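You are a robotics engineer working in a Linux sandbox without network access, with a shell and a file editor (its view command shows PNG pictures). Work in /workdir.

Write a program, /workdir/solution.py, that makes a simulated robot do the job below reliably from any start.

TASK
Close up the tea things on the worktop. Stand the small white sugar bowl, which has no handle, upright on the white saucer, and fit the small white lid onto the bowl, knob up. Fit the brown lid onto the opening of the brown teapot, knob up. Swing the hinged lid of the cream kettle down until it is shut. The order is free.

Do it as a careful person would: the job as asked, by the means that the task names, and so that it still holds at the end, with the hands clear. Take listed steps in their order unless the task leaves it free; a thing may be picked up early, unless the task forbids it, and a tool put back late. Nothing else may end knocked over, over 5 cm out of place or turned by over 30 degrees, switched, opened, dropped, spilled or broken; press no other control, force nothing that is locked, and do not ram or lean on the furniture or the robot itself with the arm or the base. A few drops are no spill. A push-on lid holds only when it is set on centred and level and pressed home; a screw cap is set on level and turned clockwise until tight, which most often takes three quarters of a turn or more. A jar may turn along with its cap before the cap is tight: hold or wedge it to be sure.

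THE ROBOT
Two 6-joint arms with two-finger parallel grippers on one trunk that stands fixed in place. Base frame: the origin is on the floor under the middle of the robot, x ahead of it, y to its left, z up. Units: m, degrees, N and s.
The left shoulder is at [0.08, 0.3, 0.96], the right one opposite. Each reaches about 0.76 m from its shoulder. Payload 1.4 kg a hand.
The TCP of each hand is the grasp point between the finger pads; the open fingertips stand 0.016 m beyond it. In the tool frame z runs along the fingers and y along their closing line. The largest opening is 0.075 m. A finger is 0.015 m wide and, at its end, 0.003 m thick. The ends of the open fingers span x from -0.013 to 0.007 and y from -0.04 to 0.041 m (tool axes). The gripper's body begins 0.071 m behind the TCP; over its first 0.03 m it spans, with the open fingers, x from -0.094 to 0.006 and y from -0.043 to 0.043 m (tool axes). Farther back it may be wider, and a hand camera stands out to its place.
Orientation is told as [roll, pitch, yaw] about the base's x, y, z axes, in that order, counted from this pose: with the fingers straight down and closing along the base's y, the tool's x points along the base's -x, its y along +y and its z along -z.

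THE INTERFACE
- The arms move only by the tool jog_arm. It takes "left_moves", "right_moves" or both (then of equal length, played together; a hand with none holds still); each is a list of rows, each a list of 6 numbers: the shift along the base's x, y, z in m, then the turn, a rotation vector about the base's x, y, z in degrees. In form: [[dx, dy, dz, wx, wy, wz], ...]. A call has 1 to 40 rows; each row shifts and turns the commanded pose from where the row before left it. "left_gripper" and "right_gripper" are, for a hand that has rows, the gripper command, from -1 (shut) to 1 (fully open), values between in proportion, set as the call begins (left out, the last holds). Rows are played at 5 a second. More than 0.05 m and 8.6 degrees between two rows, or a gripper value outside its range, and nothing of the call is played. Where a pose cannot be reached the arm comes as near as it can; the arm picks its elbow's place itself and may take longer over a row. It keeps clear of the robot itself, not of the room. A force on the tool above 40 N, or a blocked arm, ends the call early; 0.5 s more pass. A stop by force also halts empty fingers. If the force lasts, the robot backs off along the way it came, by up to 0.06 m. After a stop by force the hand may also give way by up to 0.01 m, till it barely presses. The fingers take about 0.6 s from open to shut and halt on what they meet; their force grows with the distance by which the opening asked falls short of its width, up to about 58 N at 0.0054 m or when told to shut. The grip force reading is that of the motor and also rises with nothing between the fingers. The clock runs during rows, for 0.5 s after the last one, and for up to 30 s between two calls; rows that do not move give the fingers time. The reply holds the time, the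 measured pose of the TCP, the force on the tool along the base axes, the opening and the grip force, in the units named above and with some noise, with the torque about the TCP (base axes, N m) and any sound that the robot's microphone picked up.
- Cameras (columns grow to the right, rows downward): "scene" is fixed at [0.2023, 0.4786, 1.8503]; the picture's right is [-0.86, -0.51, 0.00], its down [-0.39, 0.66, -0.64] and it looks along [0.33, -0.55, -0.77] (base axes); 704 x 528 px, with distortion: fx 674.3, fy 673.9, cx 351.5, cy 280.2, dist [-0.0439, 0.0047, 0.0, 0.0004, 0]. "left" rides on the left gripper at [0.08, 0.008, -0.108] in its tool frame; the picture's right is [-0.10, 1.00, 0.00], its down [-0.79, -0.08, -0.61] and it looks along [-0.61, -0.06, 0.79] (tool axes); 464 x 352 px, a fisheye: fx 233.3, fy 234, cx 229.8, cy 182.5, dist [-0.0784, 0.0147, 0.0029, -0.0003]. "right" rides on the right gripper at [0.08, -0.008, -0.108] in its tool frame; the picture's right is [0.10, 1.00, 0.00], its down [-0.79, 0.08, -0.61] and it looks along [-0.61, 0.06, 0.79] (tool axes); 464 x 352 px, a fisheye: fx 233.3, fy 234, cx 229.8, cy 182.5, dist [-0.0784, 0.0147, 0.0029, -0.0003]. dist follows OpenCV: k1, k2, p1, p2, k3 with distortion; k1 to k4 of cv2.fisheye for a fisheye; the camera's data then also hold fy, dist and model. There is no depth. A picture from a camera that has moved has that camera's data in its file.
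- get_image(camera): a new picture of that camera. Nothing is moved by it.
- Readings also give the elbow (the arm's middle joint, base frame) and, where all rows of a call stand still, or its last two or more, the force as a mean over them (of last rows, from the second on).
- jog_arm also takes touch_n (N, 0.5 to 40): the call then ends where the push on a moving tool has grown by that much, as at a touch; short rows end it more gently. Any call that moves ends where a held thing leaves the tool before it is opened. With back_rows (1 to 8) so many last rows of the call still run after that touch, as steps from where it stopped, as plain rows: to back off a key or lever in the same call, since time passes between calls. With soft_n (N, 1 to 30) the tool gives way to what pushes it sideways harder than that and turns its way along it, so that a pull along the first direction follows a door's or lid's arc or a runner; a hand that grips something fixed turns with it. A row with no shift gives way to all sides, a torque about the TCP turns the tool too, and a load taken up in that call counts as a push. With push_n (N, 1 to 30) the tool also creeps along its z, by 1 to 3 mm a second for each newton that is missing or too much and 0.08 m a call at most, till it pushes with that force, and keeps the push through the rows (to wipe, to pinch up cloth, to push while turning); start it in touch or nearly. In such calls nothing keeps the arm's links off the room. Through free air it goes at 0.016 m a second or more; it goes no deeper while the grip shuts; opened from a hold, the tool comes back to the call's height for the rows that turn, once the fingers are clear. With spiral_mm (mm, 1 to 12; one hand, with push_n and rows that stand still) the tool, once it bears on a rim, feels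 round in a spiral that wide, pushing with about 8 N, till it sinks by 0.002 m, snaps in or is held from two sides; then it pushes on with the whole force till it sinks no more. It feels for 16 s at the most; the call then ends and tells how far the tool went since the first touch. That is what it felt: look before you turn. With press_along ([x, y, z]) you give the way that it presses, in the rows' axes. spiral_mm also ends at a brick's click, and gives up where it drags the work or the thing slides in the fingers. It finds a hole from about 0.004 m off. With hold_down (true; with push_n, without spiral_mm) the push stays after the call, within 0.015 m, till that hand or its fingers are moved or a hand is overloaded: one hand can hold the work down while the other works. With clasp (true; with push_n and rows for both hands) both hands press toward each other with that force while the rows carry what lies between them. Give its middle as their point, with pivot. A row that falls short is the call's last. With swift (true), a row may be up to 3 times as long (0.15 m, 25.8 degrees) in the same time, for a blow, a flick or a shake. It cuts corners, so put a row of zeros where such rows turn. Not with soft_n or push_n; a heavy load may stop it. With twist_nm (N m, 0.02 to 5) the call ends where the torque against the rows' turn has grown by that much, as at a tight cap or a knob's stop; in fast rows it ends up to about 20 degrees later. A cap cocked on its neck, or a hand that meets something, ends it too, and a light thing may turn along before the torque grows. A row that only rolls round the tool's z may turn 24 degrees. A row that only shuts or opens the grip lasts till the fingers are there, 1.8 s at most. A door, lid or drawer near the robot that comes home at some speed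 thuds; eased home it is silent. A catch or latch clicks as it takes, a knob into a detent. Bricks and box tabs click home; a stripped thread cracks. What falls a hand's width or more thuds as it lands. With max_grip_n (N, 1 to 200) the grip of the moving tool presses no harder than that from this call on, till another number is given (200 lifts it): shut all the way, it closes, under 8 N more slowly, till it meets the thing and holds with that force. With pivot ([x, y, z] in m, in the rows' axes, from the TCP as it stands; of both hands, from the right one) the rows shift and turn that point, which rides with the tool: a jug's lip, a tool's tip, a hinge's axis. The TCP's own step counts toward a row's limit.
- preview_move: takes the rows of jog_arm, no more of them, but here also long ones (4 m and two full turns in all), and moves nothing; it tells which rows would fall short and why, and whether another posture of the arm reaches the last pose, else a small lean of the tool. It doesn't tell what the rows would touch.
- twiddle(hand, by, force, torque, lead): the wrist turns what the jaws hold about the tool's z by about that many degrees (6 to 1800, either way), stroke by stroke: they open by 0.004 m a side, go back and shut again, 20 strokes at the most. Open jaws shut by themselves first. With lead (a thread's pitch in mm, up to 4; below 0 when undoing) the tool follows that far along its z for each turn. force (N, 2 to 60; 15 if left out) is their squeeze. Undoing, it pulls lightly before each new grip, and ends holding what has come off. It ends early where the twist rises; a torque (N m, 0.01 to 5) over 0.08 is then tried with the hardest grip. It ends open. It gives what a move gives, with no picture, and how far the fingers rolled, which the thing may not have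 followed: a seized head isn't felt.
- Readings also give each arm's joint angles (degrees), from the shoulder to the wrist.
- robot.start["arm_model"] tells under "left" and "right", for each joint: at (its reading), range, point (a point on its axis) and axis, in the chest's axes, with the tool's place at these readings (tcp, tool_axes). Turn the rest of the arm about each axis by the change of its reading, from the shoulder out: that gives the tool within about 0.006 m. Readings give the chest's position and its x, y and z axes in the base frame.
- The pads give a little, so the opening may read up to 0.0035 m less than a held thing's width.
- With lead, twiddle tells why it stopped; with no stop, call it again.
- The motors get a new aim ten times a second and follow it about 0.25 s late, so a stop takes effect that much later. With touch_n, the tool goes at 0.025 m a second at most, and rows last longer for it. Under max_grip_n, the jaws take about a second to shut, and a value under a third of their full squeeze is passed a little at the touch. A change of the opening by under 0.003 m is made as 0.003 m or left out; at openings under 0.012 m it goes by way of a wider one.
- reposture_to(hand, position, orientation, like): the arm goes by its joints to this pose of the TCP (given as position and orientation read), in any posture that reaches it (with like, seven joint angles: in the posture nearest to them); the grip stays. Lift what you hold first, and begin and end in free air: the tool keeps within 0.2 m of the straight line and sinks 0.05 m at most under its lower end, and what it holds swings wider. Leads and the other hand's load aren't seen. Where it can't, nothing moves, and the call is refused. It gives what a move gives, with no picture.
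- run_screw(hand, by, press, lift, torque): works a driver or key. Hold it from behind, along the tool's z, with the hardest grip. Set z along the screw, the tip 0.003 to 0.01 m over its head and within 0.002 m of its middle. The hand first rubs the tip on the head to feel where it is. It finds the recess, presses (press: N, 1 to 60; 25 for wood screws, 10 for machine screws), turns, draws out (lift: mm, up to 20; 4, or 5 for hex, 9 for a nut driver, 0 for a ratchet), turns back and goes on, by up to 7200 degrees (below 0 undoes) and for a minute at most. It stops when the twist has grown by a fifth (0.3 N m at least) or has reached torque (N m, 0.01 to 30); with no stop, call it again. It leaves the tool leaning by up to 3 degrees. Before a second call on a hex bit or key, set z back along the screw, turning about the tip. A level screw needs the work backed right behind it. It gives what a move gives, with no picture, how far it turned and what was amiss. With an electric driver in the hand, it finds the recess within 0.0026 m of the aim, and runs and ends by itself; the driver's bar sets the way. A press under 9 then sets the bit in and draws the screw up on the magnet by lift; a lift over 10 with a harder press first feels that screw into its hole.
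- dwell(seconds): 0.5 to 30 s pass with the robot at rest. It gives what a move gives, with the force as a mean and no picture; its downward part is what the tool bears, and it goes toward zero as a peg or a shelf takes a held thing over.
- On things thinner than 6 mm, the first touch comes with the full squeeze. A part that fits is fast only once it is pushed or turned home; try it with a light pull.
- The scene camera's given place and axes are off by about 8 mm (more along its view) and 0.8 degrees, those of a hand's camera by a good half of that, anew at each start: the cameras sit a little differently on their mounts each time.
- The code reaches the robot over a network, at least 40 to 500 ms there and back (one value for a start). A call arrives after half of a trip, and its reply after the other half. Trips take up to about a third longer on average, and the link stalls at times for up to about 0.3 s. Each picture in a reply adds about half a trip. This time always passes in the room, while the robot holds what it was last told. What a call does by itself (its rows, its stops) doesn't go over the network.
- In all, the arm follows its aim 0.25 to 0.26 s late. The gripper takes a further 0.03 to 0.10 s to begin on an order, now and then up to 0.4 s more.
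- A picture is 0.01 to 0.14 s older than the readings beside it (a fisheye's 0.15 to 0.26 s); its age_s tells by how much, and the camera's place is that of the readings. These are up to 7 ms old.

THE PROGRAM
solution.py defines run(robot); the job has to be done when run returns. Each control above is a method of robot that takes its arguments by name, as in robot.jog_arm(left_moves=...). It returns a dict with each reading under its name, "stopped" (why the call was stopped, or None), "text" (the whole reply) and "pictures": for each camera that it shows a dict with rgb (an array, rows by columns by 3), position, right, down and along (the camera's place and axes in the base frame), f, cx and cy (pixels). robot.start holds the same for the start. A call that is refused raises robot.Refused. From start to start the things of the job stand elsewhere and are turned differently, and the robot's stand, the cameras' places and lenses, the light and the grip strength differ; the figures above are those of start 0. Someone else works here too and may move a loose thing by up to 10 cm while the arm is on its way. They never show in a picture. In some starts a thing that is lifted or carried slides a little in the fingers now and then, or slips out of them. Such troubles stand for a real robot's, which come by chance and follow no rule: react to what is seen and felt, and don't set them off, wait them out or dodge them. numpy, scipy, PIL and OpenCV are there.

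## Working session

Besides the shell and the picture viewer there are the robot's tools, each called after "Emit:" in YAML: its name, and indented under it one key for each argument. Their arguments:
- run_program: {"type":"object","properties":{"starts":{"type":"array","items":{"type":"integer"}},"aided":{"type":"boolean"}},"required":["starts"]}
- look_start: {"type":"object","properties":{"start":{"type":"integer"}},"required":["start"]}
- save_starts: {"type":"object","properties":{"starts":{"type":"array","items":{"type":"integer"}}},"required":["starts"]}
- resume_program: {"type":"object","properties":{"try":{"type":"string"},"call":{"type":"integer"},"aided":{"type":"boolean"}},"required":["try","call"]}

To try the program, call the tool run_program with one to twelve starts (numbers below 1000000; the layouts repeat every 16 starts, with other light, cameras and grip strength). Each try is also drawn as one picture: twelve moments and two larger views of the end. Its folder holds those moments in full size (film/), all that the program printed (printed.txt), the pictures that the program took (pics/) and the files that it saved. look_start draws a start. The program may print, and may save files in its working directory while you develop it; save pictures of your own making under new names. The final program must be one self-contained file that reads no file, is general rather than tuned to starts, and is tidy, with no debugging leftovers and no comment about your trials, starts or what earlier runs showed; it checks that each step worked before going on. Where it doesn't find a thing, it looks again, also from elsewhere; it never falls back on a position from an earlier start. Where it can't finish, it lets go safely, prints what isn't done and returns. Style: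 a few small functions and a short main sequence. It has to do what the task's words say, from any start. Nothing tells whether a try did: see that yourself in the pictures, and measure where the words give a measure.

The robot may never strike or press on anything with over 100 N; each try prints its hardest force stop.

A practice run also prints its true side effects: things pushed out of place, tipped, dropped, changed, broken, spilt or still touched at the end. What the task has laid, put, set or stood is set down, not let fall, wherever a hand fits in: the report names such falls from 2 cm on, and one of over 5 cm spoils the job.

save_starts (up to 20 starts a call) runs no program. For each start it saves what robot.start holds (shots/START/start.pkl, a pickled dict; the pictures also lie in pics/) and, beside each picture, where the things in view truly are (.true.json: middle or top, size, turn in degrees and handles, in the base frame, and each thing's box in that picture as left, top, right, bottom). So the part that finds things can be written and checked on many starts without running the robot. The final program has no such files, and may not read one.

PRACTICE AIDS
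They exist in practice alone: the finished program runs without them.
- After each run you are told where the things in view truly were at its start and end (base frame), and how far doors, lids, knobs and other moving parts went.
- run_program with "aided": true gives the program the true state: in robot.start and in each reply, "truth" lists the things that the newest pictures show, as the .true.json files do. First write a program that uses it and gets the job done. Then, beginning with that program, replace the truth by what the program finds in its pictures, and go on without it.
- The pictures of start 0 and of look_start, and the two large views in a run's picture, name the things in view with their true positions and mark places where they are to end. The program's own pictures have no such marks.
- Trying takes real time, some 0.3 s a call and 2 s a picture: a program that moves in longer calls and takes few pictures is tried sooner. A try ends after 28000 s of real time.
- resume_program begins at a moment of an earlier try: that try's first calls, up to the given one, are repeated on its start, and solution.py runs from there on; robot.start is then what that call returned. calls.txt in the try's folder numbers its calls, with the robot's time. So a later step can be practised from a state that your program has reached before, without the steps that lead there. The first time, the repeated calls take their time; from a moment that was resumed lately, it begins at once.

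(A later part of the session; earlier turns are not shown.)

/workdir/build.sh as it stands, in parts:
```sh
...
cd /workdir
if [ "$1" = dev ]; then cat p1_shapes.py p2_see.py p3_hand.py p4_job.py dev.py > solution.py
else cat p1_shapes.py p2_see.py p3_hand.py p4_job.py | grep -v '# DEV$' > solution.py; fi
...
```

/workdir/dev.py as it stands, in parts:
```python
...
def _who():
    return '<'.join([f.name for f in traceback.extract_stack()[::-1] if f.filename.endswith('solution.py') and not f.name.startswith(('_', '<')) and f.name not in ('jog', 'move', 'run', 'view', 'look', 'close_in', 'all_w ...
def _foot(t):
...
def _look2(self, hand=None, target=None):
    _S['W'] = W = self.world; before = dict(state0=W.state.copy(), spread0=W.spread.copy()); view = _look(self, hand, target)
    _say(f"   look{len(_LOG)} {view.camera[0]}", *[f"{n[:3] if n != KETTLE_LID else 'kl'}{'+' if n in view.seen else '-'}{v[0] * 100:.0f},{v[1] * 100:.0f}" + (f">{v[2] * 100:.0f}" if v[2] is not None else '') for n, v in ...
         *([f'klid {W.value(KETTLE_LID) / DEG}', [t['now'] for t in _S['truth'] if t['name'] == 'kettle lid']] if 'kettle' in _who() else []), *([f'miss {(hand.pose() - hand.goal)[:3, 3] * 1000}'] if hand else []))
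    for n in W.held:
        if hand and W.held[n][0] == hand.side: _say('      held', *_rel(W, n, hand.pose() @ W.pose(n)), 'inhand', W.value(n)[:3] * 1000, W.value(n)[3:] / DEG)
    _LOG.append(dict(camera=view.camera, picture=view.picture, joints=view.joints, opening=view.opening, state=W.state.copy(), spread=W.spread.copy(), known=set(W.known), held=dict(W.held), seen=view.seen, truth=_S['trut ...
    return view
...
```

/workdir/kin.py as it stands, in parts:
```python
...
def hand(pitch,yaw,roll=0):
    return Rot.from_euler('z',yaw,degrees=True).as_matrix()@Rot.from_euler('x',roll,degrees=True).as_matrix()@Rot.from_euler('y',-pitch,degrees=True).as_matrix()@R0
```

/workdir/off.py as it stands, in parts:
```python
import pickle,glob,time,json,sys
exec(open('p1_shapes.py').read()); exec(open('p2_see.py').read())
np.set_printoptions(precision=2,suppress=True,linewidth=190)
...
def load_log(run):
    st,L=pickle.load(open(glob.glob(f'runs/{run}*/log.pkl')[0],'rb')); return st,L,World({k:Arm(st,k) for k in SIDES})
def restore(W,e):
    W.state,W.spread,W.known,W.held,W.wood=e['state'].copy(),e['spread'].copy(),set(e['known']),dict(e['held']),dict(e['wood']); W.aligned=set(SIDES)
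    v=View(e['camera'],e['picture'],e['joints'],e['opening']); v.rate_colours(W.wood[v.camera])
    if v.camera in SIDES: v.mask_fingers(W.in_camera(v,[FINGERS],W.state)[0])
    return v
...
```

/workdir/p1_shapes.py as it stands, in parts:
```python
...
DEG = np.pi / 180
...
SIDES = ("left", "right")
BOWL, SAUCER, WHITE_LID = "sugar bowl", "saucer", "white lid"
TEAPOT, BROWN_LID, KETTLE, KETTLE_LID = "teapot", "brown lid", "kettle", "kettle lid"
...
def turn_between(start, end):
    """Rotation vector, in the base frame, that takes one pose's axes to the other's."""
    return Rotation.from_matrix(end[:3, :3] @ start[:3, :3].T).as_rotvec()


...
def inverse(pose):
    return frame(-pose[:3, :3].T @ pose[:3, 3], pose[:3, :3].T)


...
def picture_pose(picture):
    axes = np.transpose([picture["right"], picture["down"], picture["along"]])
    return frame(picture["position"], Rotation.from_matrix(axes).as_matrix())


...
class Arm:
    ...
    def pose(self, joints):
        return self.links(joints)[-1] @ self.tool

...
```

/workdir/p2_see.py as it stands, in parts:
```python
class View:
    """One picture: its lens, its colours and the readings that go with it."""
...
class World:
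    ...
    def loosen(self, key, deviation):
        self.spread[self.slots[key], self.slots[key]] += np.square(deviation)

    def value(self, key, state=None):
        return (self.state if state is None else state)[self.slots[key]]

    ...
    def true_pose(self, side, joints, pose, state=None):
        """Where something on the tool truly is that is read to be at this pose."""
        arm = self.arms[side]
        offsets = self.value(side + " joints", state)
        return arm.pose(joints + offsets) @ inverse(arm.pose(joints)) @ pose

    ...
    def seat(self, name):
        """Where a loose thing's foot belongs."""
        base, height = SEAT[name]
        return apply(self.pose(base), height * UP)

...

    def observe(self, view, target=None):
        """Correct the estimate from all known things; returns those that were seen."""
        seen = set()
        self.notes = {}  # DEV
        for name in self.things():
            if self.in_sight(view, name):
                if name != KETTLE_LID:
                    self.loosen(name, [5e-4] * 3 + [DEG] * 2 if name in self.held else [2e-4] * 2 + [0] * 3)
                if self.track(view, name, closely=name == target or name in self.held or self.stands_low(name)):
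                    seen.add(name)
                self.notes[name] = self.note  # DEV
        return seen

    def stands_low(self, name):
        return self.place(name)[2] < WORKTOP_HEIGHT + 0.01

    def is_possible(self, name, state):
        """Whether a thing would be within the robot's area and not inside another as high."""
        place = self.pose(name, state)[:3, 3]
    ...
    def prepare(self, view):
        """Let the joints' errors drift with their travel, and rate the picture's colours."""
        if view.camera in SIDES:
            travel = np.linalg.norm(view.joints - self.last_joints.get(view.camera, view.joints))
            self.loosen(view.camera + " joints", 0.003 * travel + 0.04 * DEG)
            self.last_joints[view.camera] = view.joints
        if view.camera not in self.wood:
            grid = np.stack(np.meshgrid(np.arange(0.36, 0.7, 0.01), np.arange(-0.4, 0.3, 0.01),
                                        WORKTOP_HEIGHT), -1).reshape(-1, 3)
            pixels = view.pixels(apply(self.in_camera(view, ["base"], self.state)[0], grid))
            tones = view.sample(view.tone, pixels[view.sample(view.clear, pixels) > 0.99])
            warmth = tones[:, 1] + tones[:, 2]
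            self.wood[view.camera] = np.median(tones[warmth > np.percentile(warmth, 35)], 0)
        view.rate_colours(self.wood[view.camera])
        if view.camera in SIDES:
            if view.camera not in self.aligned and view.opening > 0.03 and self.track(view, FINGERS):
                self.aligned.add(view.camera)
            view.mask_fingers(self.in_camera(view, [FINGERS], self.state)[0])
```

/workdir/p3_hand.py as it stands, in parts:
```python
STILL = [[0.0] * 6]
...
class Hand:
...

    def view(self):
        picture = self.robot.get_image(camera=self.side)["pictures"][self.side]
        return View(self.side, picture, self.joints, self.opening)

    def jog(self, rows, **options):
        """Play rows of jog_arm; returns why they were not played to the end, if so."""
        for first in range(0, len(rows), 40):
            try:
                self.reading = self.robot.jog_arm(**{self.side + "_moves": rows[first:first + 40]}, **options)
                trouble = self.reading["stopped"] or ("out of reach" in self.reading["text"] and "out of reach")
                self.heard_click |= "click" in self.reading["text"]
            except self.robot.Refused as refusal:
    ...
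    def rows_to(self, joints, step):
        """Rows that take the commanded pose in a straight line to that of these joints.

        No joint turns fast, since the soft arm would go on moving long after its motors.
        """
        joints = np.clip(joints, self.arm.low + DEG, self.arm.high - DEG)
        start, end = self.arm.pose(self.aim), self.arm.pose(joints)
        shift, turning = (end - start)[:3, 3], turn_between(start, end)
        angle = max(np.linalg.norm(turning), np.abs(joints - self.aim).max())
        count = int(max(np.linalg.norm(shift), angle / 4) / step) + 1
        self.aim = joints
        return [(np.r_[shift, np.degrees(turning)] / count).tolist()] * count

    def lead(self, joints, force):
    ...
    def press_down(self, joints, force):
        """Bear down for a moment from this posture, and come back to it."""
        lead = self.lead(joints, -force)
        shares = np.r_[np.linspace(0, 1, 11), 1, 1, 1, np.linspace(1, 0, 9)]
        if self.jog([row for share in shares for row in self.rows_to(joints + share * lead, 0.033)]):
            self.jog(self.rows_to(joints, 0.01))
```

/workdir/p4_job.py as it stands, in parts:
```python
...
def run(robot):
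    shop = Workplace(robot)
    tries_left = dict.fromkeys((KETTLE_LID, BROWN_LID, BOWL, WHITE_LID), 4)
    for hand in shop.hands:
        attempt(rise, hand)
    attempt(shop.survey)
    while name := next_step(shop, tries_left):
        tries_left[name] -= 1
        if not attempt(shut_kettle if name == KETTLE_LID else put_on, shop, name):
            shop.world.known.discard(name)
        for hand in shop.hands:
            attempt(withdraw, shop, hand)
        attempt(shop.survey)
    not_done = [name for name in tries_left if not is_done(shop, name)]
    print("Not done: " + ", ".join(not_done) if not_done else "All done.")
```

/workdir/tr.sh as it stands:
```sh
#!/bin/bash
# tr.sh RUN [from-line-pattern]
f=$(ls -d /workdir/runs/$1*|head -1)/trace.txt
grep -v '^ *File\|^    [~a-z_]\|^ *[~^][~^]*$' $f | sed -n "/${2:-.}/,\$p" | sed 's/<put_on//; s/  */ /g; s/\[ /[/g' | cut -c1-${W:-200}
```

View /workdir/v/a.png

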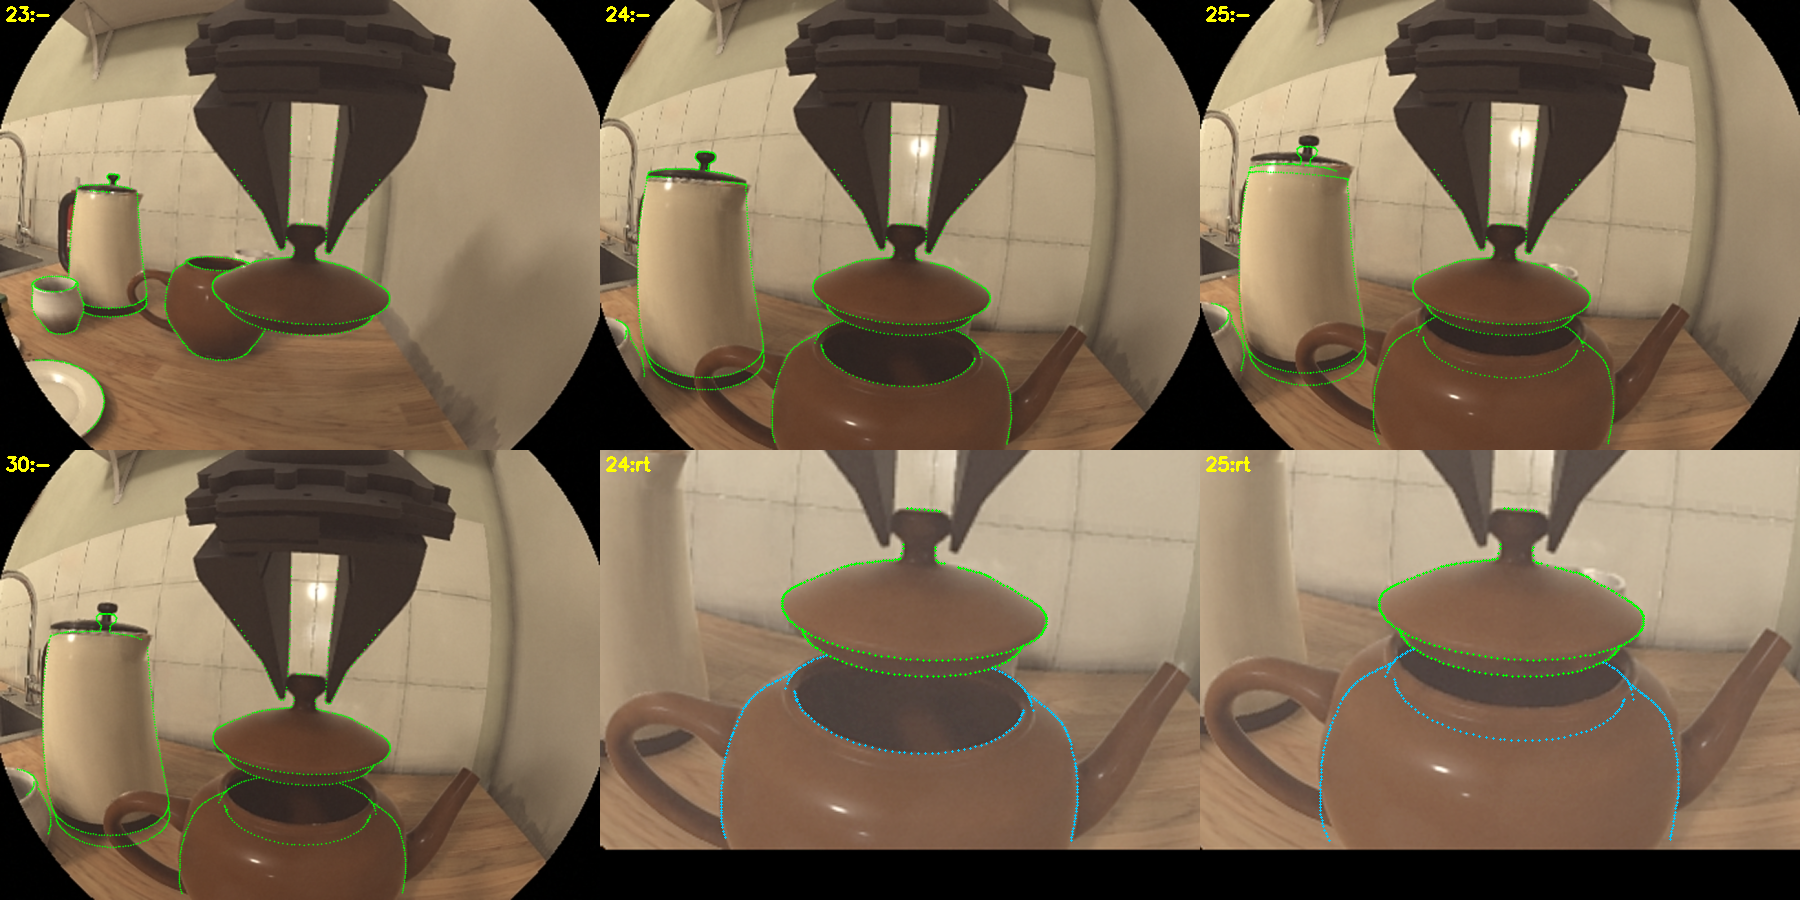

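```bash
cd /workdir && cat > t28.py <<'E'
exec(open('off.py').read())
st,L,W=load_log('023_start9')
for i in range(22,32):
    e=L[i]
    if e['camera']=='scene': continue
    arm=W.arms[e['camera']]
    P=picture_pose(e['picture'])@inverse(arm.mount)
    F=arm.pose(e['joints'])
    t=[t for t in e['truth'] if t['name']=='teapot lid']
    print(i,e['who'],P[:3,3]*1000,(P-F)[:3,3]*1000,np.degrees(turn_between(F,P)),np.degrees(e['joints']),e['picture'].get('age_s'),t[0]['centre'] if t else None, 'off',np.degrees(e['state'][W.slots['right joints']]))
E
python t28.py; sed -n 70,80p runs/023_start9/calls.txt | cut -c1-200; W=190 ./tr.sh 023_start9 "#126" | grep -v "look.* [ls] " | sed -n 20,120p
```

```text
22 pick_up [ 409.41 -328.96  940.88] [0.35 0.18 0.02] [ 0.   -0.02  0.03] [ -4.7 -11.3 133.5  11.7  90.2   0.3] 0.228 [0.413, -0.331, 0.93] off [ 1.34 -2.06  1.58 -3.48 -0.13 -0.22]
23 carry<set_down [ 411.69 -329.25 1089.55] [ 0.31 -0.08  0.25] [ 0.04 -0.06  0.  ] [ -4.6 -11.7  99.7  45.7  90.2  -0.3] 0.247 [0.415, -0.331, 1.079] off [ 1.42 -2.03  1.57 -3.46 -0.14 -0.17]
24 carry<set_down [ 629.3  -232.46 1071.91] [ 0.04  0.2  -1.69] [-0.02  0.22  0.12] [ 6.9 47.  25.6 60.8 90.5  0. ] 0.247 [0.632, -0.231, 1.062] off [ 1.72 -1.14  0.59 -3.69  0.   -0.43]
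25 lower_onto_seat<set_down [ 628.59 -232.72 1067.79] [-0.68 -0.06 -5.8 ] [-0.11  0.91  0.11] [ 6.9 47.  25.6 60.8 90.5  0. ] 0.245 [0.63, -0.232, 1.055] off [ 1.76 -1.18  0.64 -3.67 -0.08 -0.45]
26 follow<set_down [ 625.75 -237.22 1070.74] [ 0.04 -0.14 -0.44] [-0.03  0.09  0.03] [ 6.4 44.7 30.2 59.  90.1 -0.2] 0.233 [0.628, -0.234, 1.058] off [ 1.87 -1.28  0.72 -3.66 -0.19 -0.46]
27 follow<set_down [ 625.65 -237.33 1070.75] [-0.06 -0.25 -0.43] [-0.03  0.09  0.02] [ 6.4 44.7 30.2 59.  90.1 -0.2] 0.232 [0.628, -0.234, 1.058] off [ 1.88 -1.34  0.75 -3.64 -0.21 -0.42]
29 carry<set_down [ 624.29 -237.15 1076.18] [ 0.05 -0.23 -0.68] [-0.02  0.07  0.05] [ 6.4 46.1 26.1 61.7 90.2  0.6] 0.251 [0.625, -0.234, 1.063] off [ 1.95 -1.3   0.78 -3.64 -0.29 -0.44]
30 carry<set_down [ 624.78 -236.68 1081.94] [0.42 0.22 0.15] [ 0.02 -0.05  0.07] [ 6.4 48.8 19.7 65.2 90.2  0.6] 0.223 [0.625, -0.234, 1.069] off [ 1.96 -1.24  0.84 -3.57 -0.32 -0.42]
31 lower_onto_seat<set_down [ 624.79 -236.69 1082.11] [0.43 0.21 0.32] [ 0.03 -0.08  0.06] [ 6.4 48.8 19.7 65.2 90.2  0.6] 0.231 [0.625, -0.234, 1.069] off [ 1.95 -1.27  0.9  -3.57 -0.33 -0.38]
70 165.8 s get_image
71 167.9 s jog_arm
72 168.0 s get_image
73 172.1 s jog_arm
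74 172.2 s get_image
75 179.1 s jog_arm
76 179.2 s get_image
77 179.7 s get_image
78 181.8 s jog_arm
79 181.8 s get_image
80 182.3 s get_image
#143 t282 r travel<carry p [630 -233 1070] o [0 -46 6] w18.9 
 look60 r sug-29,36>0 tea+63,79 bro+61,93 ket+49,67>69 kl+49,89 miss [4.7 2.8 -1.5]
 held brown lid to seat [4. 1.9 33.4] tilt [0.1 0.5] TRUE [1 2 25] 2 inhand [-0.8 1.1 0.4] [-0.2 -0.5]
 look61 r sug-10,0>51 tea-28,11>24 bro+60,93 ket-25,30>30 kl-16,0 miss [4.7 2.8 -1.5]
 held brown lid to seat [4.1 1.8 33.3] tilt [0.1 0.5] TRUE [-1 1 17] 3 inhand [-0.6 1.1 0.3] [-0.3 -0.4]
#146 t285 r travel<set_down p [626 -236 1064] o [0 -46 6] w18.9 
 look62 r sug-16,0>58 tea-31,15>28 bro+53,92 ket+31,50>48 kl-6,0 miss [-0.8 2.3 -10.5]
 held brown lid to seat [-1.8 1.5 24.2] tilt [1.1 0.7] TRUE [-4 1 14] 3 inhand [-0.6 1.1 0.2] [-0.3 -0.4]
 look63 r sug+25,20>62 tea-30,13>29 bro+55,92 ket+35,54>37 kl-5,0 miss [-0.9 2.5 -11.1]
 held brown lid to seat [-2. 1.8 23.6] tilt [1.3 0.6] TRUE [-4 1 14] 3 inhand [-0.6 1.1 0.2] [-0.3 -0.3]
 SEARCH 2 teapot False [([25, 3], [641, -218, 910]), ([25, 3], [640, -216, 910]), ([10, 5], [655, -206, 910])]
!! SETBACK lost sight of the teapot follow<set_down
#150 t295 r travel<withdraw p [405 -333 1030] o [0 -48 -6] w18.9 
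#151 t298 r travel<withdraw p [406 -333 945] o [0 -48 -6] w18.9 
#152 t300 r grip<let_go p [407 -333 946] o [0 -49 -6] w38.9 
#153 t302 r travel<let_go p [375 -329 964] o [0 -49 -6] w38.9 
 TRUE-MOVED brown lid [0.628, -0.232, 1.052] -> [0.408, -0.334, 0.93] tilt 0
 look65 r sau+75,72>76 sug+43,85 whi-21,40>0 ket+53,78 kl+22,86 miss [-3.8 -0.5 -5.2]
#155 t305 r travel<let_go p [350 -325 982] o [0 -48 -6] w38.9 
 look66 r sau+75,85 sug+40,77 whi+54,85 ket+53,79 kl+28,95 miss [-0.5 1.3 -0.1]
 LEFT brown lid to seat [-217.7 -105.6 -100.6] tilt [0. 0.] TRUE [-224 -101 -108] 0
#157 t307 r grip<withdraw p [350 -325 983] o [0 -48 -6] w38.9 
#158 t311 r travel<withdraw p [288 -315 1097] o [0 -28 -5] w38.9 
#159 t312 r grip<withdraw p [287 -315 1096] o [0 -28 -5] w75.0 
#161 t316 l travel<survey p [334 188 1105] o [-1 -34 -23] w74.6 
#163 t321 l travel<survey p [253 495 1083] o [-1 -34 44] w74.6 
#164 t323 r travel<survey p [320 -251 1094] o [0 -28 11] w75.0 
 look69 r sau+95,93 sug+69,90 whi+90,86 ket+41,67>66 miss [-1. -1.8 -0.2]
#166 t325 r travel<survey p [288 -315 1095] o [0 -28 -5] w75.0 
 SEARCH 3 teapot True [([62, 45, 37], [640, -217, 910]), ([61, 45, 37], [640, -216, 910]), ([61, 45, 37], [640, -216, 910]), ([61, 45, 37], [640, -216, 910])]
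 SEARCH 3 brown lid True [([71, 60, 59], [420, -323, 910]), ([71, 60, 59], [420, -324, 910]), ([71, 60, 59], [419, -323, 910]), ([71, 60, 59], [420, -323, 910])]
 SURVEYED done: ['kettle lid'] unknown: set()
#167 t333 r travel<pick_up p [323 -248 1094] o [0 -28 11] w75.0 
#168 t335 r grip<pick_up p [323 -249 1094] o [0 -28 11] w44.9 
 look70 r sau+96,95 sug+66,87 whi+89,86 tea+69,79 bro+73,82 ket-27,40>0 miss [1.7 1. 0.8]
#170 t338 r travel<come_down_on p [375 -331 997] o [0 -48 -5] w44.9 
 look71 r sau+90,87 sug+45,86 whi+38,56>54 tea+64,90 bro+64,88 ket+52,80 kl+30,96 miss [-1.6 -0.2 -0.7]
#172 t341 r nudge<come_down_on p [404 -333 978] o [0 -48 -6] w44.9 
 look72 r sau+83,71>74 sug+44,81 tea+54,86 bro+64,86 ket+53,79 kl+30,96 miss [-0.6 0.5 2.4]
#174 t344 r nudge<come_down_on p [405 -333 960] o [1 -48 -6] w44.9 
 look73 r sau+68,78 sug+47,90 tea+55,88 bro+60,89 ket+54,81 kl-0,0 miss [0.4 -0.4 1.5]
#176 t346 r nudge<come_down_on p [405 -334 947] o [1 -48 -6] w44.9 
 look74 r sau+59,84 sug+44,84 tea+52,86 bro+53,89 ket+54,85 kl-0,0 miss [0.6 -0.4 0.3]
#178 t348 r nudge<come_down_on p [405 -333 940] o [0 -48 -6] w44.9 
 look75 r sau+56,81 sug+46,78 tea+48,84 bro+48,91 ket+56,86 kl-0,0 miss [0.1 -0.5 0. ]
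#180 t350 r grip<pick_up p [404 -333 938] o [0 -48 -6] w19.0 
 look76 r sau+55,82 sug+47,80 tea+54,91 bro+51,93 ket+56,88 kl-0,0 miss [-0.2 -0.6 -2. ]
 held brown lid to seat [-219.8 -107.2 -108.1] tilt [-0.9 -0.1] TRUE [-224 -102 -108] 0 inhand [-0.1 -0.2 0.1] [0.1 -0.8]
#182 t354 r travel<carry p [407 -334 1090] o [0 -49 -6] w0.0 stopped in row 14 (right hand): the held thing left the tool; the commanded pose is now the measured one heard: thud stopped in r
!! SETBACK stopped in row 14 (right hand): the held thing left the tool; the commanded pose is now the measured one travel<carry
#183 t356 r grip<withdraw p [407 -333 1090] o [0 -49 -6] w29.9 
#184 t359 r travel<withdraw p [290 -315 1093] o [0 -28 -4] w29.9 
#185 t361 r grip<withdraw p [289 -315 1093] o [0 -28 -4] w74.5 
 TRUE-MOVED brown lid [0.408, -0.335, 0.93] -> [0.408, -0.356, 0.93] tilt 0
#187 t365 l travel<survey p [332 186 1104] o [-1 -34 -24] w74.6 
#189 t369 l travel<survey p [252 494 1081] o [-2 -34 44] w74.6 
#190 t371 r travel<survey p [322 -249 1093] o [0 -28 11] w74.5 
 look79 r sau+96,94 sug+68,91 whi+89,87 tea+73,87 ket+41,65>65 miss [0.3 0.1 -0.7]
#192 t373 r travel<survey p [289 -317 1095] o [0 -28 -5] w74.5 
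 SEARCH 3 brown lid True [([75, 56, 52], [420, -345, 910]), ([75, 56, 52], [420, -345, 910]), ([75, 56, 52], [420, -345, 910]), ([75, 56, 51], [420, -345, 910])]
 SURVEYED done: ['kettle lid'] unknown: set()
#193 t379 r travel<pick_up p [321 -249 1095] o [1 -28 11] w74.5 
#194 t381 r grip<pick_up p [322 -249 1095] o [1 -28 11] w44.5 
 look80 r sau+96,95 sug+66,90 whi+89,87 tea+69,82 bro+68,84 ket+30,43>42 miss [0.4 0.5 1.3]
#196 t384 r travel<come_down_on p [374 -350 997] o [0 -48 -9] w44.5 
 look81 r sau+84,87 sug+49,83 tea+59,93 bro+61,88 ket+53,83 kl+29,95 miss [-1.9 -0.5 -0.3]
#198 t387 r nudge<come_down_on p [404 -354 978] o [0 -49 -9] w44.5 
 look82 r sau+56,66>67 sug+43,78 tea+61,92 bro+61,86 ket+52,80 kl+30,96 miss [-0.2 -0.8 2.6]
#200 t390 r nudge<come_down_on p [404 -353 960] o [0 -48 -9] w44.5 
 look83 r sau+47,75>79 sug+44,83 tea+44,92 bro+53,91 ket+54,82 kl-0,0 miss [0.1 -0.8 1.1]
#202 t392 r nudge<come_down_on p [404 -352 947] o [1 -48 -9] w44.5 
 look84 r sau+45,80 sug+45,81 tea+49,94 bro+45,89 ket+55,86 kl-0,0 miss [-0.5 0.1 -0. ]
#204 t394 r nudge<come_down_on p [404 -352 940] o [0 -48 -9] w44.5 
 look85 r sau+42,81 sug+46,73>74 tea+51,95 bro+40,89 ket+57,89 kl-0,0 miss [0.3 0.8 -0.3]
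#206 t396 r grip<pick_up p [404 -351 939] o [0 -48 -9] w18.5 
 look86 r sau+41,81 sug+48,77 tea+44,90 bro+48,93 ket+57,88 kl-0,0 miss [0.2 1.2 -1. ]
 held brown lid to seat [-220.4 -126.8 -107.7] tilt [-0.6 -0.1] TRUE [-224 -122 -108] 0 inhand [-0.6 1.2 0.3] [0. -0.6]
#208 t400 r travel<carry p [405 -351 1088] o [1 -49 -9] w18.5 
 look87 r sau+52,74>75 sug+61,87 tea+58,91 bro+36,86 ket+50,79 kl+46,98 miss [-1.1 1.2 5.5]
 held brown lid to seat [-221.4 -125.5 40.7] tilt [-0.8 0.1] TRUE [-224 -121 41] 0 inhand [-1. 1.3 0.4] [-0.3 -0.3]
#210 t407 r travel<carry p [629 -235 1080] o [1 -48 5] w18.5 
 look88 r tea+63,73>73 bro+63,92 ket+50,71>71 kl+49,91 miss [0.9 0.1 -2.7]
 held brown lid to seat [0.2 -0.4 32.3] tilt [-0.1 -0.1] TRUE [0 -1 32] 0 inhand [-1. 1.2 0.4] [-0.3 -0.5]
 look89 r sug-27,36>0 tea+63,77 bro+60,92 ket+51,71>72 kl+48,92 miss [1.2 0.3 -2.7]
 held brown lid to seat [0.3 -0.4 32.3] tilt [-0.2 -0.1] TRUE [0 -1 32] 0 inhand [-1. 1.2 0.4] [-0.3 -0.6]
#213 t410 r nudge<lower_onto_seat p [629 -234 1071] o [1 -48 6] w18.5 
 look90 r sug+33,51>52 tea+58,79 bro+58,93 ket+50,72>72 kl+43,89 miss [0.3 -0.1 -5.2]
 held brown lid to seat [-0.3 -0.4 22.7] tilt [0.6 0.4] TRUE [0 0 23] 1 inhand [-1. 1.2 0.5] [-0.3 -0.6]
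#215 t413 r nudge<lower_onto_seat p [631 -234 1053] o [1 -47 6] w18.5 
 look91 r sug+35,53>54 tea+63,65>69 bro+36,87 ket+52,74>74 kl+38,85 miss [2. 0.8 -11.5]
 held brown lid to seat [1.3 0.4 4.3] tilt [1.3 0.4] TRUE [2 1 4] 2 inhand [-1. 1.1 0.4] [-0.2 -0.4]
#217 t415 r nudge<lower_onto_seat p [629 -234 1059] o [1 -48 6] w18.5 
 look92 r sug+35,57>58 tea+55,76 bro+55,94 ket+52,74>74 kl+42,88 miss [0.5 0.9 -5.1]
 held brown lid to seat [0.1 0.9 10.8] tilt [0.6 0.2] TRUE [0 1 11] 1 inhand [-1. 1.2 0.4] [-0.2 -0.4]
#219 t417 r nudge<lower_onto_seat p [628 -234 1065] o [1 -48 5] w18.5 
 look93 r sug+34,51>51 tea+55,80 bro+60,94 ket+52,74>74 kl+44,89 miss [-0.3 1. 1. ]
 held brown lid to seat [-0.2 1.1 17. ] tilt [-0.2 0.1] TRUE [0 1 17] 0 inhand [-1. 1.2 0.4] [-0.2 -0.4]
#221 t420 r nudge<lower_onto_seat p [630 -235 1048] o [1 -49 5] w18.5 
 look94 r sug+34,52>50 tea+58,63>63 bro+37,71>61 ket+53,76 kl+43,84 miss [1.3 1.4 3.4]
 held brown lid to seat [1.6 1.4 0.5] tilt [-0.3 -0. ] TRUE [2 1 1] 0 inhand [-0.9 1.2 0.5] [-0.3 -0.2]
#223 t423 r grip<let_go p [630 -235 1048] o [1 -49 5] w38.4 
```

```bash
cd /workdir && python - <<'E'
import re
s=open('p3_hand.py').read()
s=s.replace('''    def view(self):
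        picture = self.robot.get_image(camera=self.side)["pictures"][self.side]
        return View(self.side, picture, self.joints, self.opening)
''','''    def view(self):
        """A picture from the hand's camera, taken once the arm has stopped creeping."""
        for _ in range(4):
            picture = self.robot.get_image(camera=self.side)["pictures"][self.side]
            tool = picture_pose(picture) @ inverse(self.arm.mount)
            self.creep = np.linalg.norm(tool[:3, 3] - self.reading[self.side + "_position"])  # DEV
            if np.linalg.norm(tool[:3, 3] - self.reading[self.side + "_position"]) < 0.0006:
                break
            self.jog(STILL * 3)
        return View(self.side, picture, self.joints, self.opening)
''')
s=s.replace('''        No joint turns fast, since the soft arm would go on moving long after its motors.
''','''        They start and end gently, since the soft arm would go on moving long after its motors.
''')
s=s.replace('''        count = int(max(np.linalg.norm(shift), angle / 4) / step) + 1
        self.aim = joints
        return [(np.r_[shift, np.degrees(turning)] / count).tolist()] * count
''','''        time = np.linspace(0, 1, int(1.3 * max(np.linalg.norm(shift), angle / 4) / step) + 2)
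        self.aim = joints
        return np.outer(np.diff(3 * time ** 2 - 2 * time ** 3), np.r_[shift, np.degrees(turning)]).tolist()
''')
s=s.replace("share * lead, 0.033)","share * lead, 0.043)")
open('p3_hand.py','w').write(s)
s=open('p2_see.py').read()
s=s.replace('''    def observe(self, view, target=None):
        """Correct the estimate from all known things; returns those that were seen."""
        seen = set()
''','''    def observe(self, view, target=None):
        """Correct the estimate from a picture; returns the things that were seen.

        If the target is not among them, the arm may have sagged, so that is tried as well.
        """
        before = self.state.copy(), self.spread.copy()
        outcomes = [(self.track_all(view, target), self.state, self.spread)]
        if target in self.known - outcomes[0][0] and view.camera in SIDES:
            self.state, self.spread = before
            self.loosen(view.camera + " joints", 0.7 * DEG)
            outcomes.append((self.track_all(view, target), self.state, self.spread))
        seen, self.state, self.spread = max(outcomes, key=lambda outcome: len(outcome[0]))
        self.sagged = len(outcomes) > 1 and seen is outcomes[1][0]  # DEV
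        return seen

    def track_all(self, view, target):
        seen = set()
''')
open('p2_see.py','w').write(s)
s=open('p4_job.py').read()
s=s.replace("(KETTLE_LID, BROWN_LID, BOWL, WHITE_LID), 4)","(KETTLE_LID, BROWN_LID, BOWL, WHITE_LID), 6)")
open('p4_job.py','w').write(s)
s=open('dev.py').read()
s=s.replace("""*([f'miss {(hand.pose() - hand.goal)[:3, 3] * 1000}'] if hand else []))""","""*([f'miss {(hand.pose() - hand.goal)[:3, 3] * 1000} c{hand.creep * 1000:.1f}'] if hand else []), 'SAGGED' * W.sagged)""")
s=s.replace("'view', 'look',","'look',")
open('dev.py','w').write(s)
E
cat > t29.py <<'E'
exec(open('off.py').read())
st,L,W=load_log('023_start9')
for i in (25,26,30,61,62):
    e=dict(L[i]); e['state'],e['spread']=e['state0'],e['spread0']; v=restore(W,e); t=time.process_time()
    seen=W.observe(v,TEAPOT); print(i,seen,W.sagged,{k[:3]:np.round(np.array(x[:2],float),2).tolist() for k,x in W.notes.items()},np.degrees(W.value('right joints')),round(time.process_time()-t,1))
    arm=W.arms['right']; P=W.true_pose('right',v.joints,v.pose@inverse(arm.mount))@W.pose(BROWN_LID); print('   to seat',(P[:3,3]-W.seat(BROWN_LID))*1000)
print(np.degrees(L[88]['state'][W.slots['right joints']]))
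E
OMP_NUM_THREADS=1 python t29.py
```

```text
25 {'kettle', 'sugar bowl', 'brown lid', 'teapot', 'kettle lid'} True {'sau': [0.0, 0.0], 'sug': [0.39, 0.62], 'whi': [0.0, 0.0], 'tea': [0.51, 0.78], 'bro': [0.55, 0.9], 'ket': [0.36, 0.87]} [ 1.84 -0.79  1.31 -3.39  0.06 -0.46] 0.8
   to seat [-1.09  1.06 16.4 ]
26 {'kettle', 'sugar bowl', 'brown lid', 'teapot', 'kettle lid'} True {'sau': [0.0, 0.0], 'sug': [0.43, 0.57], 'whi': [0.0, 0.0], 'tea': [0.53, 0.51], 'bro': [0.52, 0.94], 'ket': [0.35, 0.54]} [ 3.21 -0.06  0.39 -4.12  1.1   1.34] 0.8
   to seat [-3.49 -1.34 20.03]
30 {'sugar bowl', 'teapot', 'kettle', 'brown lid'} True {'sau': [0.0, 0.0], 'sug': [0.43, 0.58], 'whi': [0.0, 0.0], 'tea': [0.56, 0.62], 'bro': [0.58, 0.94], 'ket': [0.26, 0.39]} [ 1.58 -0.78  1.23 -3.08 -0.74  0.9 ] 0.8
   to seat [-4.41 -2.21 29.89]
61 {'kettle', 'sugar bowl', 'brown lid', 'teapot', 'kettle lid'} True {'sau': [0.0, 0.0], 'sug': [0.39, 0.58], 'whi': [0.0, 0.0], 'tea': [0.57, 0.76], 'bro': [0.6, 0.93], 'ket': [0.4, 0.85]} [ 1.72 -1.12  1.97 -3.83  0.   -0.51] 0.8
   to seat [-1.02  1.   17.21]
62 {'kettle', 'sugar bowl', 'brown lid', 'teapot', 'kettle lid'} True {'sau': [0.0, 0.0], 'sug': [0.42, 0.67], 'whi': [0.0, 0.0], 'tea': [0.5, 0.78], 'bro': [0.53, 0.92], 'ket': [0.38, 0.88]} [ 1.97 -1.15  1.99 -4.05  0.07 -0.5 ] 0.8
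   to seat [-4.6   0.55 13.76]
[ 1.7  -0.92  1.38 -3.68  0.11 -0.39]
```

```bash
cd /workdir && cat > t30.py <<'E'
exec(open('off.py').read())
for run in ('023_start9','023_start8','023_start10'):
    st,L,W=load_log(run); print(run); last=None
    for i,e in enumerate(L):
        if e['camera']!='right': continue
        q=np.degrees(e['joints'])
        if last is None or np.abs(q-last).max()>15:
            print(i,e['who'][:14].ljust(14),q.round().astype(int),np.degrees(e['state'][W.slots['right joints']]).round(1),len(e['seen']),list(e['held'])); last=q
E
python t30.py
```

```text
023_start9
2 survey         [ 13 -13  91  70  90   0] [ 0.4 -1.9  1.  -3.1 -0.5 -1.1] 6 []
4 survey         [ 19 -12  89  49  90   1] [ 0.8 -2.   1.1 -2.9 -0.1 -0.4] 4 []
15 survey         [ 11 -10  90  72  90   0] [ 1.3 -2.7  1.6 -2.8  0.  -0.3] 6 []
17 come_down_on<p [ -5 -20 126  28  90   0] [ 1.4 -2.3  1.6 -3.4 -0.2 -0.4] 7 []
21 come_down_on<p [ -5 -11 133  12  90   0] [ 1.3 -2.1  1.6 -3.5 -0.1 -0.2] 5 []
23 carry<set_down [ -5 -12 100  46  90   0] [ 1.4 -2.   1.6 -3.5 -0.1 -0.2] 6 ['brown lid']
24 carry<set_down [ 7 47 26 61 90  0] [ 1.7 -1.1  0.6 -3.7  0.  -0.4] 5 ['brown lid']
47 let_go<let_go  [ -5 -20 134  19  91   0] [ 1.6 -1.5  1.1 -3.6 -0.1 -0.2] 5 []
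51 survey         [ 11 -12  90  74  90   0] [ 1.6 -1.4  0.9 -3.6  0.  -0.3] 5 []
53 come_down_on<p [ -6 -23 130  26  90   0] [ 1.8 -1.4  1.  -3.7 -0.1 -0.2] 7 []
56 come_down_on<p [ -6 -13 135  10  90   0] [ 1.6 -1.4  1.1 -3.7 -0.  -0.2] 5 []
59 carry<set_down [ -5 -14 104  42  90   0] [ 1.5 -1.5  1.1 -3.6 -0.1 -0.2] 6 ['brown lid']
60 carry<set_down [ 7 47 26 60 90  0] [ 1.7 -1.5  0.7 -4.3 -0.  -0.4] 4 ['brown lid']
65 let_go<let_go  [ -5 -23 137  17  91   1] [ 1.7 -1.1  0.9 -3.9 -0.1 -0.2] 4 []
69 survey         [ 10 -12  90  74  90   0] [ 1.7 -1.2  0.8 -3.8  0.1 -0.3] 4 []
71 come_down_on<p [ -5 -23 130  26  90   0] [ 1.9 -1.3  0.9 -3.6  0.1 -0.1] 7 []
74 come_down_on<p [ -6 -14 135  11  90   0] [ 1.9 -1.3  1.  -3.7  0.1 -0.1] 5 []
79 survey         [ 11 -12  90  74  90   0] [ 1.8 -1.3  0.9 -3.8  0.2 -0.2] 5 []
81 come_down_on<p [ -9 -23 129  26  90   0] [ 1.9 -1.4  1.  -3.8  0.1 -0.1] 6 []
84 come_down_on<p [ -9 -13 135  11  90   0] [ 1.7 -1.4  1.1 -3.8  0.1 -0.1] 5 []
87 carry<set_down [ -9 -15 104  42  90   0] [ 1.7 -1.5  1.1 -3.7 -0.  -0.1] 6 ['brown lid']
88 carry<set_down [ 6 43 32 56 90  1] [ 1.7 -0.9  1.4 -3.7  0.1 -0.4] 4 ['brown lid']
94 lower_onto_sea [ 6 37 50 44 90  1] [ 1.9 -0.7  1.2 -3.9  0.2 -0.4] 5 ['brown lid']
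99 survey         [ 11 -12  89  74  89   0] [ 1.9 -1.   0.9 -4.   0.2 -0.2] 6 []
122 come_down_on<p [40 30 62 62 90  0] [ 2.2 -0.4  0.5 -3.6  0.4 -0.3] 4 []
131 come_down_on<p [33 37 67 46 90  0] [ 2.2 -0.3  0.4 -3.6  0.5 -0.3] 3 []
136 carry<set_down [33 47 24 79 89  1] [ 2.3 -0.5  0.2 -3.7  0.5 -0.2] 4 ['white lid']
137 carry<set_down [28  7 86 57 90  1] [ 2.5 -0.3  0.2 -3.6  0.5 -0.3] 6 ['white lid']
146 survey         [ 10 -13  91  74  89   0] [ 2.3 -0.5  0.1 -3.5  0.4 -0. ] 6 []
023_start8
2 survey         [ 12 -13  91  70  90   0] [-0.1 -1.3  1.4  0.7 -0.3  2. ] 6 []
4 survey         [ 20 -12  87  46  91  -2] [-0.4 -1.5  1.6  1.  -0.3  1.8] 4 []
14 survey         [ 12 -12  90  69  90  -2] [-0.1 -1.8  1.7  0.9 -0.4  1.8] 6 []
16 come_down_on<p [  8 -29 132  25  90  -2] [ 0.1 -1.5  1.3  1.1 -0.5  1.8] 6 []
19 come_down_on<p [  8 -21 140   8  90  -2] [-0.  -1.5  1.2  1.5 -0.2  1.7] 6 []
22 carry<set_down [  8 -20 108  38  90  -2] [ 0.  -1.6  1.3  1.5 -0.3  1.8] 7 ['brown lid']
23 carry<set_down [11 45 27 54 90 -2] [-0.1 -0.4  0.8  1.5 -0.4  1.6] 4 ['brown lid']
30 lower_onto_sea [12 39 43 44 90 -1] [ 0.3 -0.2  0.7  1.5 -0.3  1.6] 4 ['brown lid']
33 let_go<let_go  [11 25 61 41 90 -1] [ 0.3 -0.3  0.7  1.4 -0.2  1.8] 5 []
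36 survey         [ 12 -13  90  69  90  -2] [ 0.2 -0.6  0.3  1.6 -0.2  1.8] 6 []
023_start10
2 survey         [ 12 -13  91  70  90   0] [-0.  -0.4  1.   0.7 -2.4  0.7] 6 []
14 come_down_on<p [ 15 -40 140  23  93   0] [-1.2  0.2  0.5  0.9 -2.8 -0.5] 6 []
17 come_down_on<p [ 15 -31 148   6  92   0] [-1.1  0.1  0.5  1.1 -2.9 -0.7] 6 []
22 survey         [ 14 -13  91  69  93   1] [-1.3 -0.1  0.4  1.1 -3.1 -0.5] 5 []
24 come_down_on<p [ 16 -42 141  23  93   0] [-1.5 -0.1  0.6  1.1 -3.1 -0.7] 6 []
27 come_down_on<p [ 16 -32 148   6  93   1] [-1.5 -0.1  0.5  1.2 -3.2 -0.8] 6 []
32 survey         [ 14 -13  91  68  93   1] [-1.6 -0.1  0.4  1.2 -3.2 -0.7] 5 []
34 come_down_on<p [ 16 -43 141  24  93   0] [-1.6 -0.2  0.6  1.1 -3.2 -0.8] 6 []
37 come_down_on<p [ 16 -34 149   7  93   1] [-1.7 -0.2  0.5  1.2 -3.4 -0.9] 6 []
40 carry<set_down [ 16 -31 116  38  93   1] [-1.7 -0.3  0.6  1.3 -3.4 -0.9] 7 ['brown lid']
41 carry<set_down [ 9 46 28 49 93  1] [-1.3  0.2  0.6  1.3 -3.5 -0.9] 4 ['brown lid']
47 lower_onto_sea [ 9 38 52 33 93  1] [-1.5  0.3  0.6  1.3 -3.3 -0.7] 4 ['brown lid']
52 survey         [ 14 -13  90  69  94   1] [-1.5 -0.1  0.4  1.3 -3.1 -0.6] 6 []
```

```bash
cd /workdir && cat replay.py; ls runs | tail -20
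```

```text
# replay.py RUNS... : redo the perception on logged looks; per-look errors against the truth
exec(open('off.py').read())
import os
from multiprocessing import Pool
HALF={BOWL:.0323,SAUCER:.0088,WHITE_LID:.018,BROWN_LID:.020,TEAPOT:.0593}
def tfoot(t,up=UP):
    n=TN[t['name']]; return np.array(t['centre'])-HALF[n]*up+(.003*turn(t['yaw']*DEG*UP)[:,0] if n==TEAPOT else 0)
def replay(run):
    st,L,W=load_log(run); O=World(W.arms); out=[]; tool={}; prev=None; recs=[]; views=[]
    for i,e in enumerate(L):
        v=View(e['camera'],e['picture'],e['joints'],e['opening'])
        if v.camera in SIDES: tool[v.camera]=(v.joints,v.pose@inverse(W.arms[v.camera].mount))
        O.state,O.held=e['state0'],e['held']
        for n in PROFILE:
            sl=W.slots[n]
            if n in e['held'] and n not in W.held: s=e['held'][n][0]; W.assume_held(n,s,W.true_pose(s,*tool[s]))
            elif n not in e['held'] and n in W.held:
                s=W.held[n][0]; W.assume_standing(n,O.place(n)+(W.place(SEAT[n][0])-O.place(SEAT[n][0])),.003)
            elif n==KETTLE_LID and n in e['known'] and n in W.known and abs(e['state0'][sl]-prev['state'][sl])[1]>1.5*DEG: W.assume(n,[W.value(n)[0],e['state0'][sl][1]],[2*DEG,2*DEG])
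        for n in CLEAREST_FIRST:
            sl=W.slots[n]
            if n==KETTLE_LID and 'kettle' in e['who'] and n not in W.known and not W.search(views[-5:],n,2): print(run,i,'klid',W.tried); W.assume(n,e['state0'][sl],3*DEG); W.known.add(n)
            if n not in e['known']: W.known.discard(n)
            elif n==KETTLE_LID and n not in W.known: W.search(views[-5:],n,2) or print(run,i,'kettle lid not found')
            elif n!=KETTLE_LID and n not in W.held and n not in prev['held'] and (n not in W.known or np.abs(e['state0'][sl]-prev['state'][sl])[:3].max()>.008):
                places=WORKTOP_TILES
                if not W.search(views[-3:],n): print(run,i,n,'not found',W.tried)
        W.prepare(v); seen=W.observe(v,e.get('target')); prev=e; views.append(v)
        T={TN[t['name']]:t for t in e['truth'] if t['name'] in TN}; rec=dict(run=run,i=i,who=e['who'],cam=v.camera,notes=dict(W.notes),seen=seen,err={},held=list(W.held))
        for n,(b,h) in SEAT.items():
            if n in T and b in T and {n,b}<=W.known and (n not in W.held or W.held[n][0]==v.camera) and b not in W.held:
                Pz=W.true_pose(v.camera,*tool[v.camera])@W.pose(n) if n in W.held else W.pose(n)
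                true=tfoot(T[n],Pz[:3,2] if T[n]['tilt'] else UP)-tfoot(T[b])-h*UP
                rec['err'][n]=(true*1000,(Pz[:3,3]-W.seat(n)-true)*1000,np.degrees(np.arccos(min(1,Pz[2,2]))),T[n]['tilt'],W.value(n).copy() if n in W.held else None)
        rec['klid']=(W.value(KETTLE_LID)/DEG,[t['now'] for t in e['truth'] if t['name']=='kettle lid'])
        rec['kerr']=[(W.place(KETTLE)-W.place(BOWL)-np.r_[t['pivot'][:2],.91]+[0,HINGE_RADIUS,0]+tfoot(T[BOWL]))*1000 for t in e['truth'] if t['name']=='kettle lid' and BOWL in T and BOWL not in W.held and {BOWL,KETTLE}<=W.known]
        recs.append(rec); e.update(state=W.state.copy(),spread=W.spread.copy(),held2=dict(W.held),seen=seen) if 0 else None
        rec.update(state=W.state.copy(),spread=W.spread.copy(),hold=dict(W.held))
    return recs
if __name__=='__main__':
    runs=[os.path.basename(r) for p in sys.argv[1:] for r in sorted(glob.glob(f'runs/{p}*'))]
    with Pool(2) as pool: R=pool.map(replay,runs)
    pickle.dump(dict(zip(runs,R)),open('replay.pkl','wb'))
    np.set_printoptions(precision=1)
    for n in SEAT:
        for label,f in (('held near',lambda r,t:n in r['held'] and np.linalg.norm(t)<40),('seated',lambda r,t:n not in r['held'] and np.linalg.norm(t)<8)):
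            E=[(*r['err'][n][1],r['err'][n][2]-r['err'][n][3],r['run'][:3]+r['run'][9:],r['i']) for recs in R for r in recs if n in r['err'] and f(r,r['err'][n][0])]
            if E and label=='seated': Z=np.array([(r['err'][n][0]+r['err'][n][1])[2] for recs in R for r in recs if n in r['err'] and f(r,r['err'][n][0])]); print('   est height',Z.mean().round(1),Z.min().round(1),Z.max().round(1))
            if E: A=np.array([e[:4] for e in E]); w=np.abs(A).max(1).argmax(); print(n,label,len(E),'mean',A.mean(0),'sd',A.std(0),'worst',A[w],E[w][4:])
    K=[r for recs in R for r in recs if 'kettle' in r['who'] and r['notes'].get(KETTLE_LID)]
    print('kettle step: lid seen',np.mean([KETTLE_LID in r['seen'] for r in K]).round(2),'kettle seen',np.mean([KETTLE in r['seen'] for r in K]).round(2),'angle err',np.round([max([abs(r['klid'][0][1]-r['klid'][1][0]) for r in recs if 'kettle' in r['who'] and r['klid'][1]]) for recs in R],1))
    print('kettle err at 3rd look',[[r['kerr'][0][:2].round().tolist() for r in recs[2:] if r['kerr']][:1] for recs in R])
    A=[v for recs in R for r in recs for v in r['notes'].values() if v and v[0]>.2]; print('mean quality',np.mean([max(v[1],v[2] or 0) for v in A]).round(4),'shifted',sum(v[2] is not None and v[2]>max(v[1]+.1,.6) for v in A),'of',len(A))
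016_start1
016_start5
017_start5
018_start5
019_start5
020_start5
021_start0
021_start1
021_start5
022_start2
022_start3
022_start4
022_start6
022_start7
022_start8
023_start10
023_start11
023_start4
023_start8
023_start9
```

```bash
cd /workdir && export OMP_NUM_THREADS=1 && time python replay.py 023 021 2>&1 | cut -c1-200; sed -i 's/0.003 \* travel + 0.04 \* DEG)/np.array([3, 7, 5, 3, 3, 3]) * travel \/ 1000 + 0.04 * DEG)/' p2_see.py; time python replay.py 023 021 2>&1 | cut -c1-200
```

```text
021_start1 3 klid [(array([0.28, 0.09, 0.  ]), array([1.39, 0.05])), (array([0.28, 0.07, 0.  ]), array([1.51, 0.05])), (array([0.11, 0.03, 0.  ]), array([1.92, 0.44])), (array([0.1 , 0.04, 0.  ]), arr
brown lid held near 78 mean [ 0.8 -0.1 -0.3  0. ] sd [0.7 0.5 1.2 0.5] worst [ 2.9 -0.1  7.9 -1.4] ('0239', 60)
   est height 0.0 -0.9 0.5
brown lid seated 392 mean [ 1.  -0.7 -1.   0.9] sd [0.8 0.6 0.3 0.5] worst [-1.1 -0.5 -1.4  3.3] ('02311', 34)
sugar bowl held near 32 mean [ 0.4  0.2  0.2 -0.2] sd [0.7 0.4 0.6 0.4] worst [-1.   0.2  1.6  0.4] ('0238', 48)
   est height 0.1 -0.4 1.0
sugar bowl seated 221 mean [0.2 0.1 0.6 0.2] sd [0.5 0.4 0.3 0.1] worst [-0.   1.   1.5  0.1] ('0211', 50)
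white lid held near 59 mean [ 0.2 -0.3 -0.7 -0.3] sd [0.4 0.5 0.5 0.6] worst [ 0.7  0.8 -0.2 -2.6] ('0211', 74)
   est height -0.5 -1.5 0.4
white lid seated 40 mean [ 0.1 -0.3 -0.5  0.6] sd [0.6 0.8 0.5 0.2] worst [ 0.4 -1.7 -1.5  0.3] ('0234', 81)
kettle step: lid seen 0.78 kettle seen 0.82 angle err [0.2 0.1 0.3 0.7 0.3 0.1 0.4 0.8]
kettle err at 3rd look [[[-0.0, 0.0]], [[1.0, 1.0]], [[-0.0, 2.0]], [[-0.0, -0.0]], [[-0.0, 4.0]], [[-1.0, 1.0]], [[0.0, -0.0]], [[0.0, 1.0]]]
mean quality 0.7957 shifted 22 of 3603
021_start1 3 klid [(array([0.28, 0.09, 0.  ]), array([1.39, 0.05])), (array([0.28, 0.07, 0.  ]), array([1.51, 0.05])), (array([0.11, 0.03, 0.  ]), array([1.92, 0.44])), (array([0.1 , 0.04, 0.  ]), arr
brown lid held near 78 mean [ 0.8 -0.1 -0.3  0. ] sd [0.6 0.5 1.2 0.5] worst [ 2.9 -0.1  7.9 -1.4] ('0239', 60)
   est height 0.1 -0.9 0.5
brown lid seated 392 mean [ 1.  -0.7 -0.9  0.8] sd [0.8 0.6 0.2 0.5] worst [ 3.1 -0.4 -1.1  0.4] ('02311', 73)
sugar bowl held near 32 mean [ 0.4  0.1  0.2 -0.2] sd [0.6 0.4 0.6 0.4] worst [-0.9  0.2  1.5  0.4] ('0238', 48)
   est height 0.1 -0.5 1.1
sugar bowl seated 221 mean [0.2 0.1 0.6 0.3] sd [0.5 0.4 0.3 0.1] worst [-0.2  1.   1.6  0.1] ('0211', 52)
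white lid held near 59 mean [ 0.2 -0.3 -0.8 -0.3] sd [0.4 0.5 0.5 0.6] worst [ 0.7  0.7 -0.2 -2.6] ('0211', 74)
   est height -0.5 -1.5 0.5
white lid seated 40 mean [ 0.1 -0.3 -0.5  0.6] sd [0.6 0.8 0.5 0.2] worst [ 0.4 -1.7 -1.5  0.3] ('0234', 81)
kettle step: lid seen 0.78 kettle seen 0.85 angle err [0.2 0.1 0.2 0.7 0.2 0.1 0.4 3.5]
kettle err at 3rd look [[[-0.0, 0.0]], [[1.0, 1.0]], [[-0.0, 2.0]], [[-0.0, -0.0]], [[-0.0, 4.0]], [[-1.0, 1.0]], [[0.0, -0.0]], [[0.0, 1.0]]]
mean quality 0.7954 shifted 19 of 3600
real	2m33.291s
user	4m35.725s
sys	0m2.977s

real	2m35.292s
user	4m35.854s
sys	0m3.480s
```

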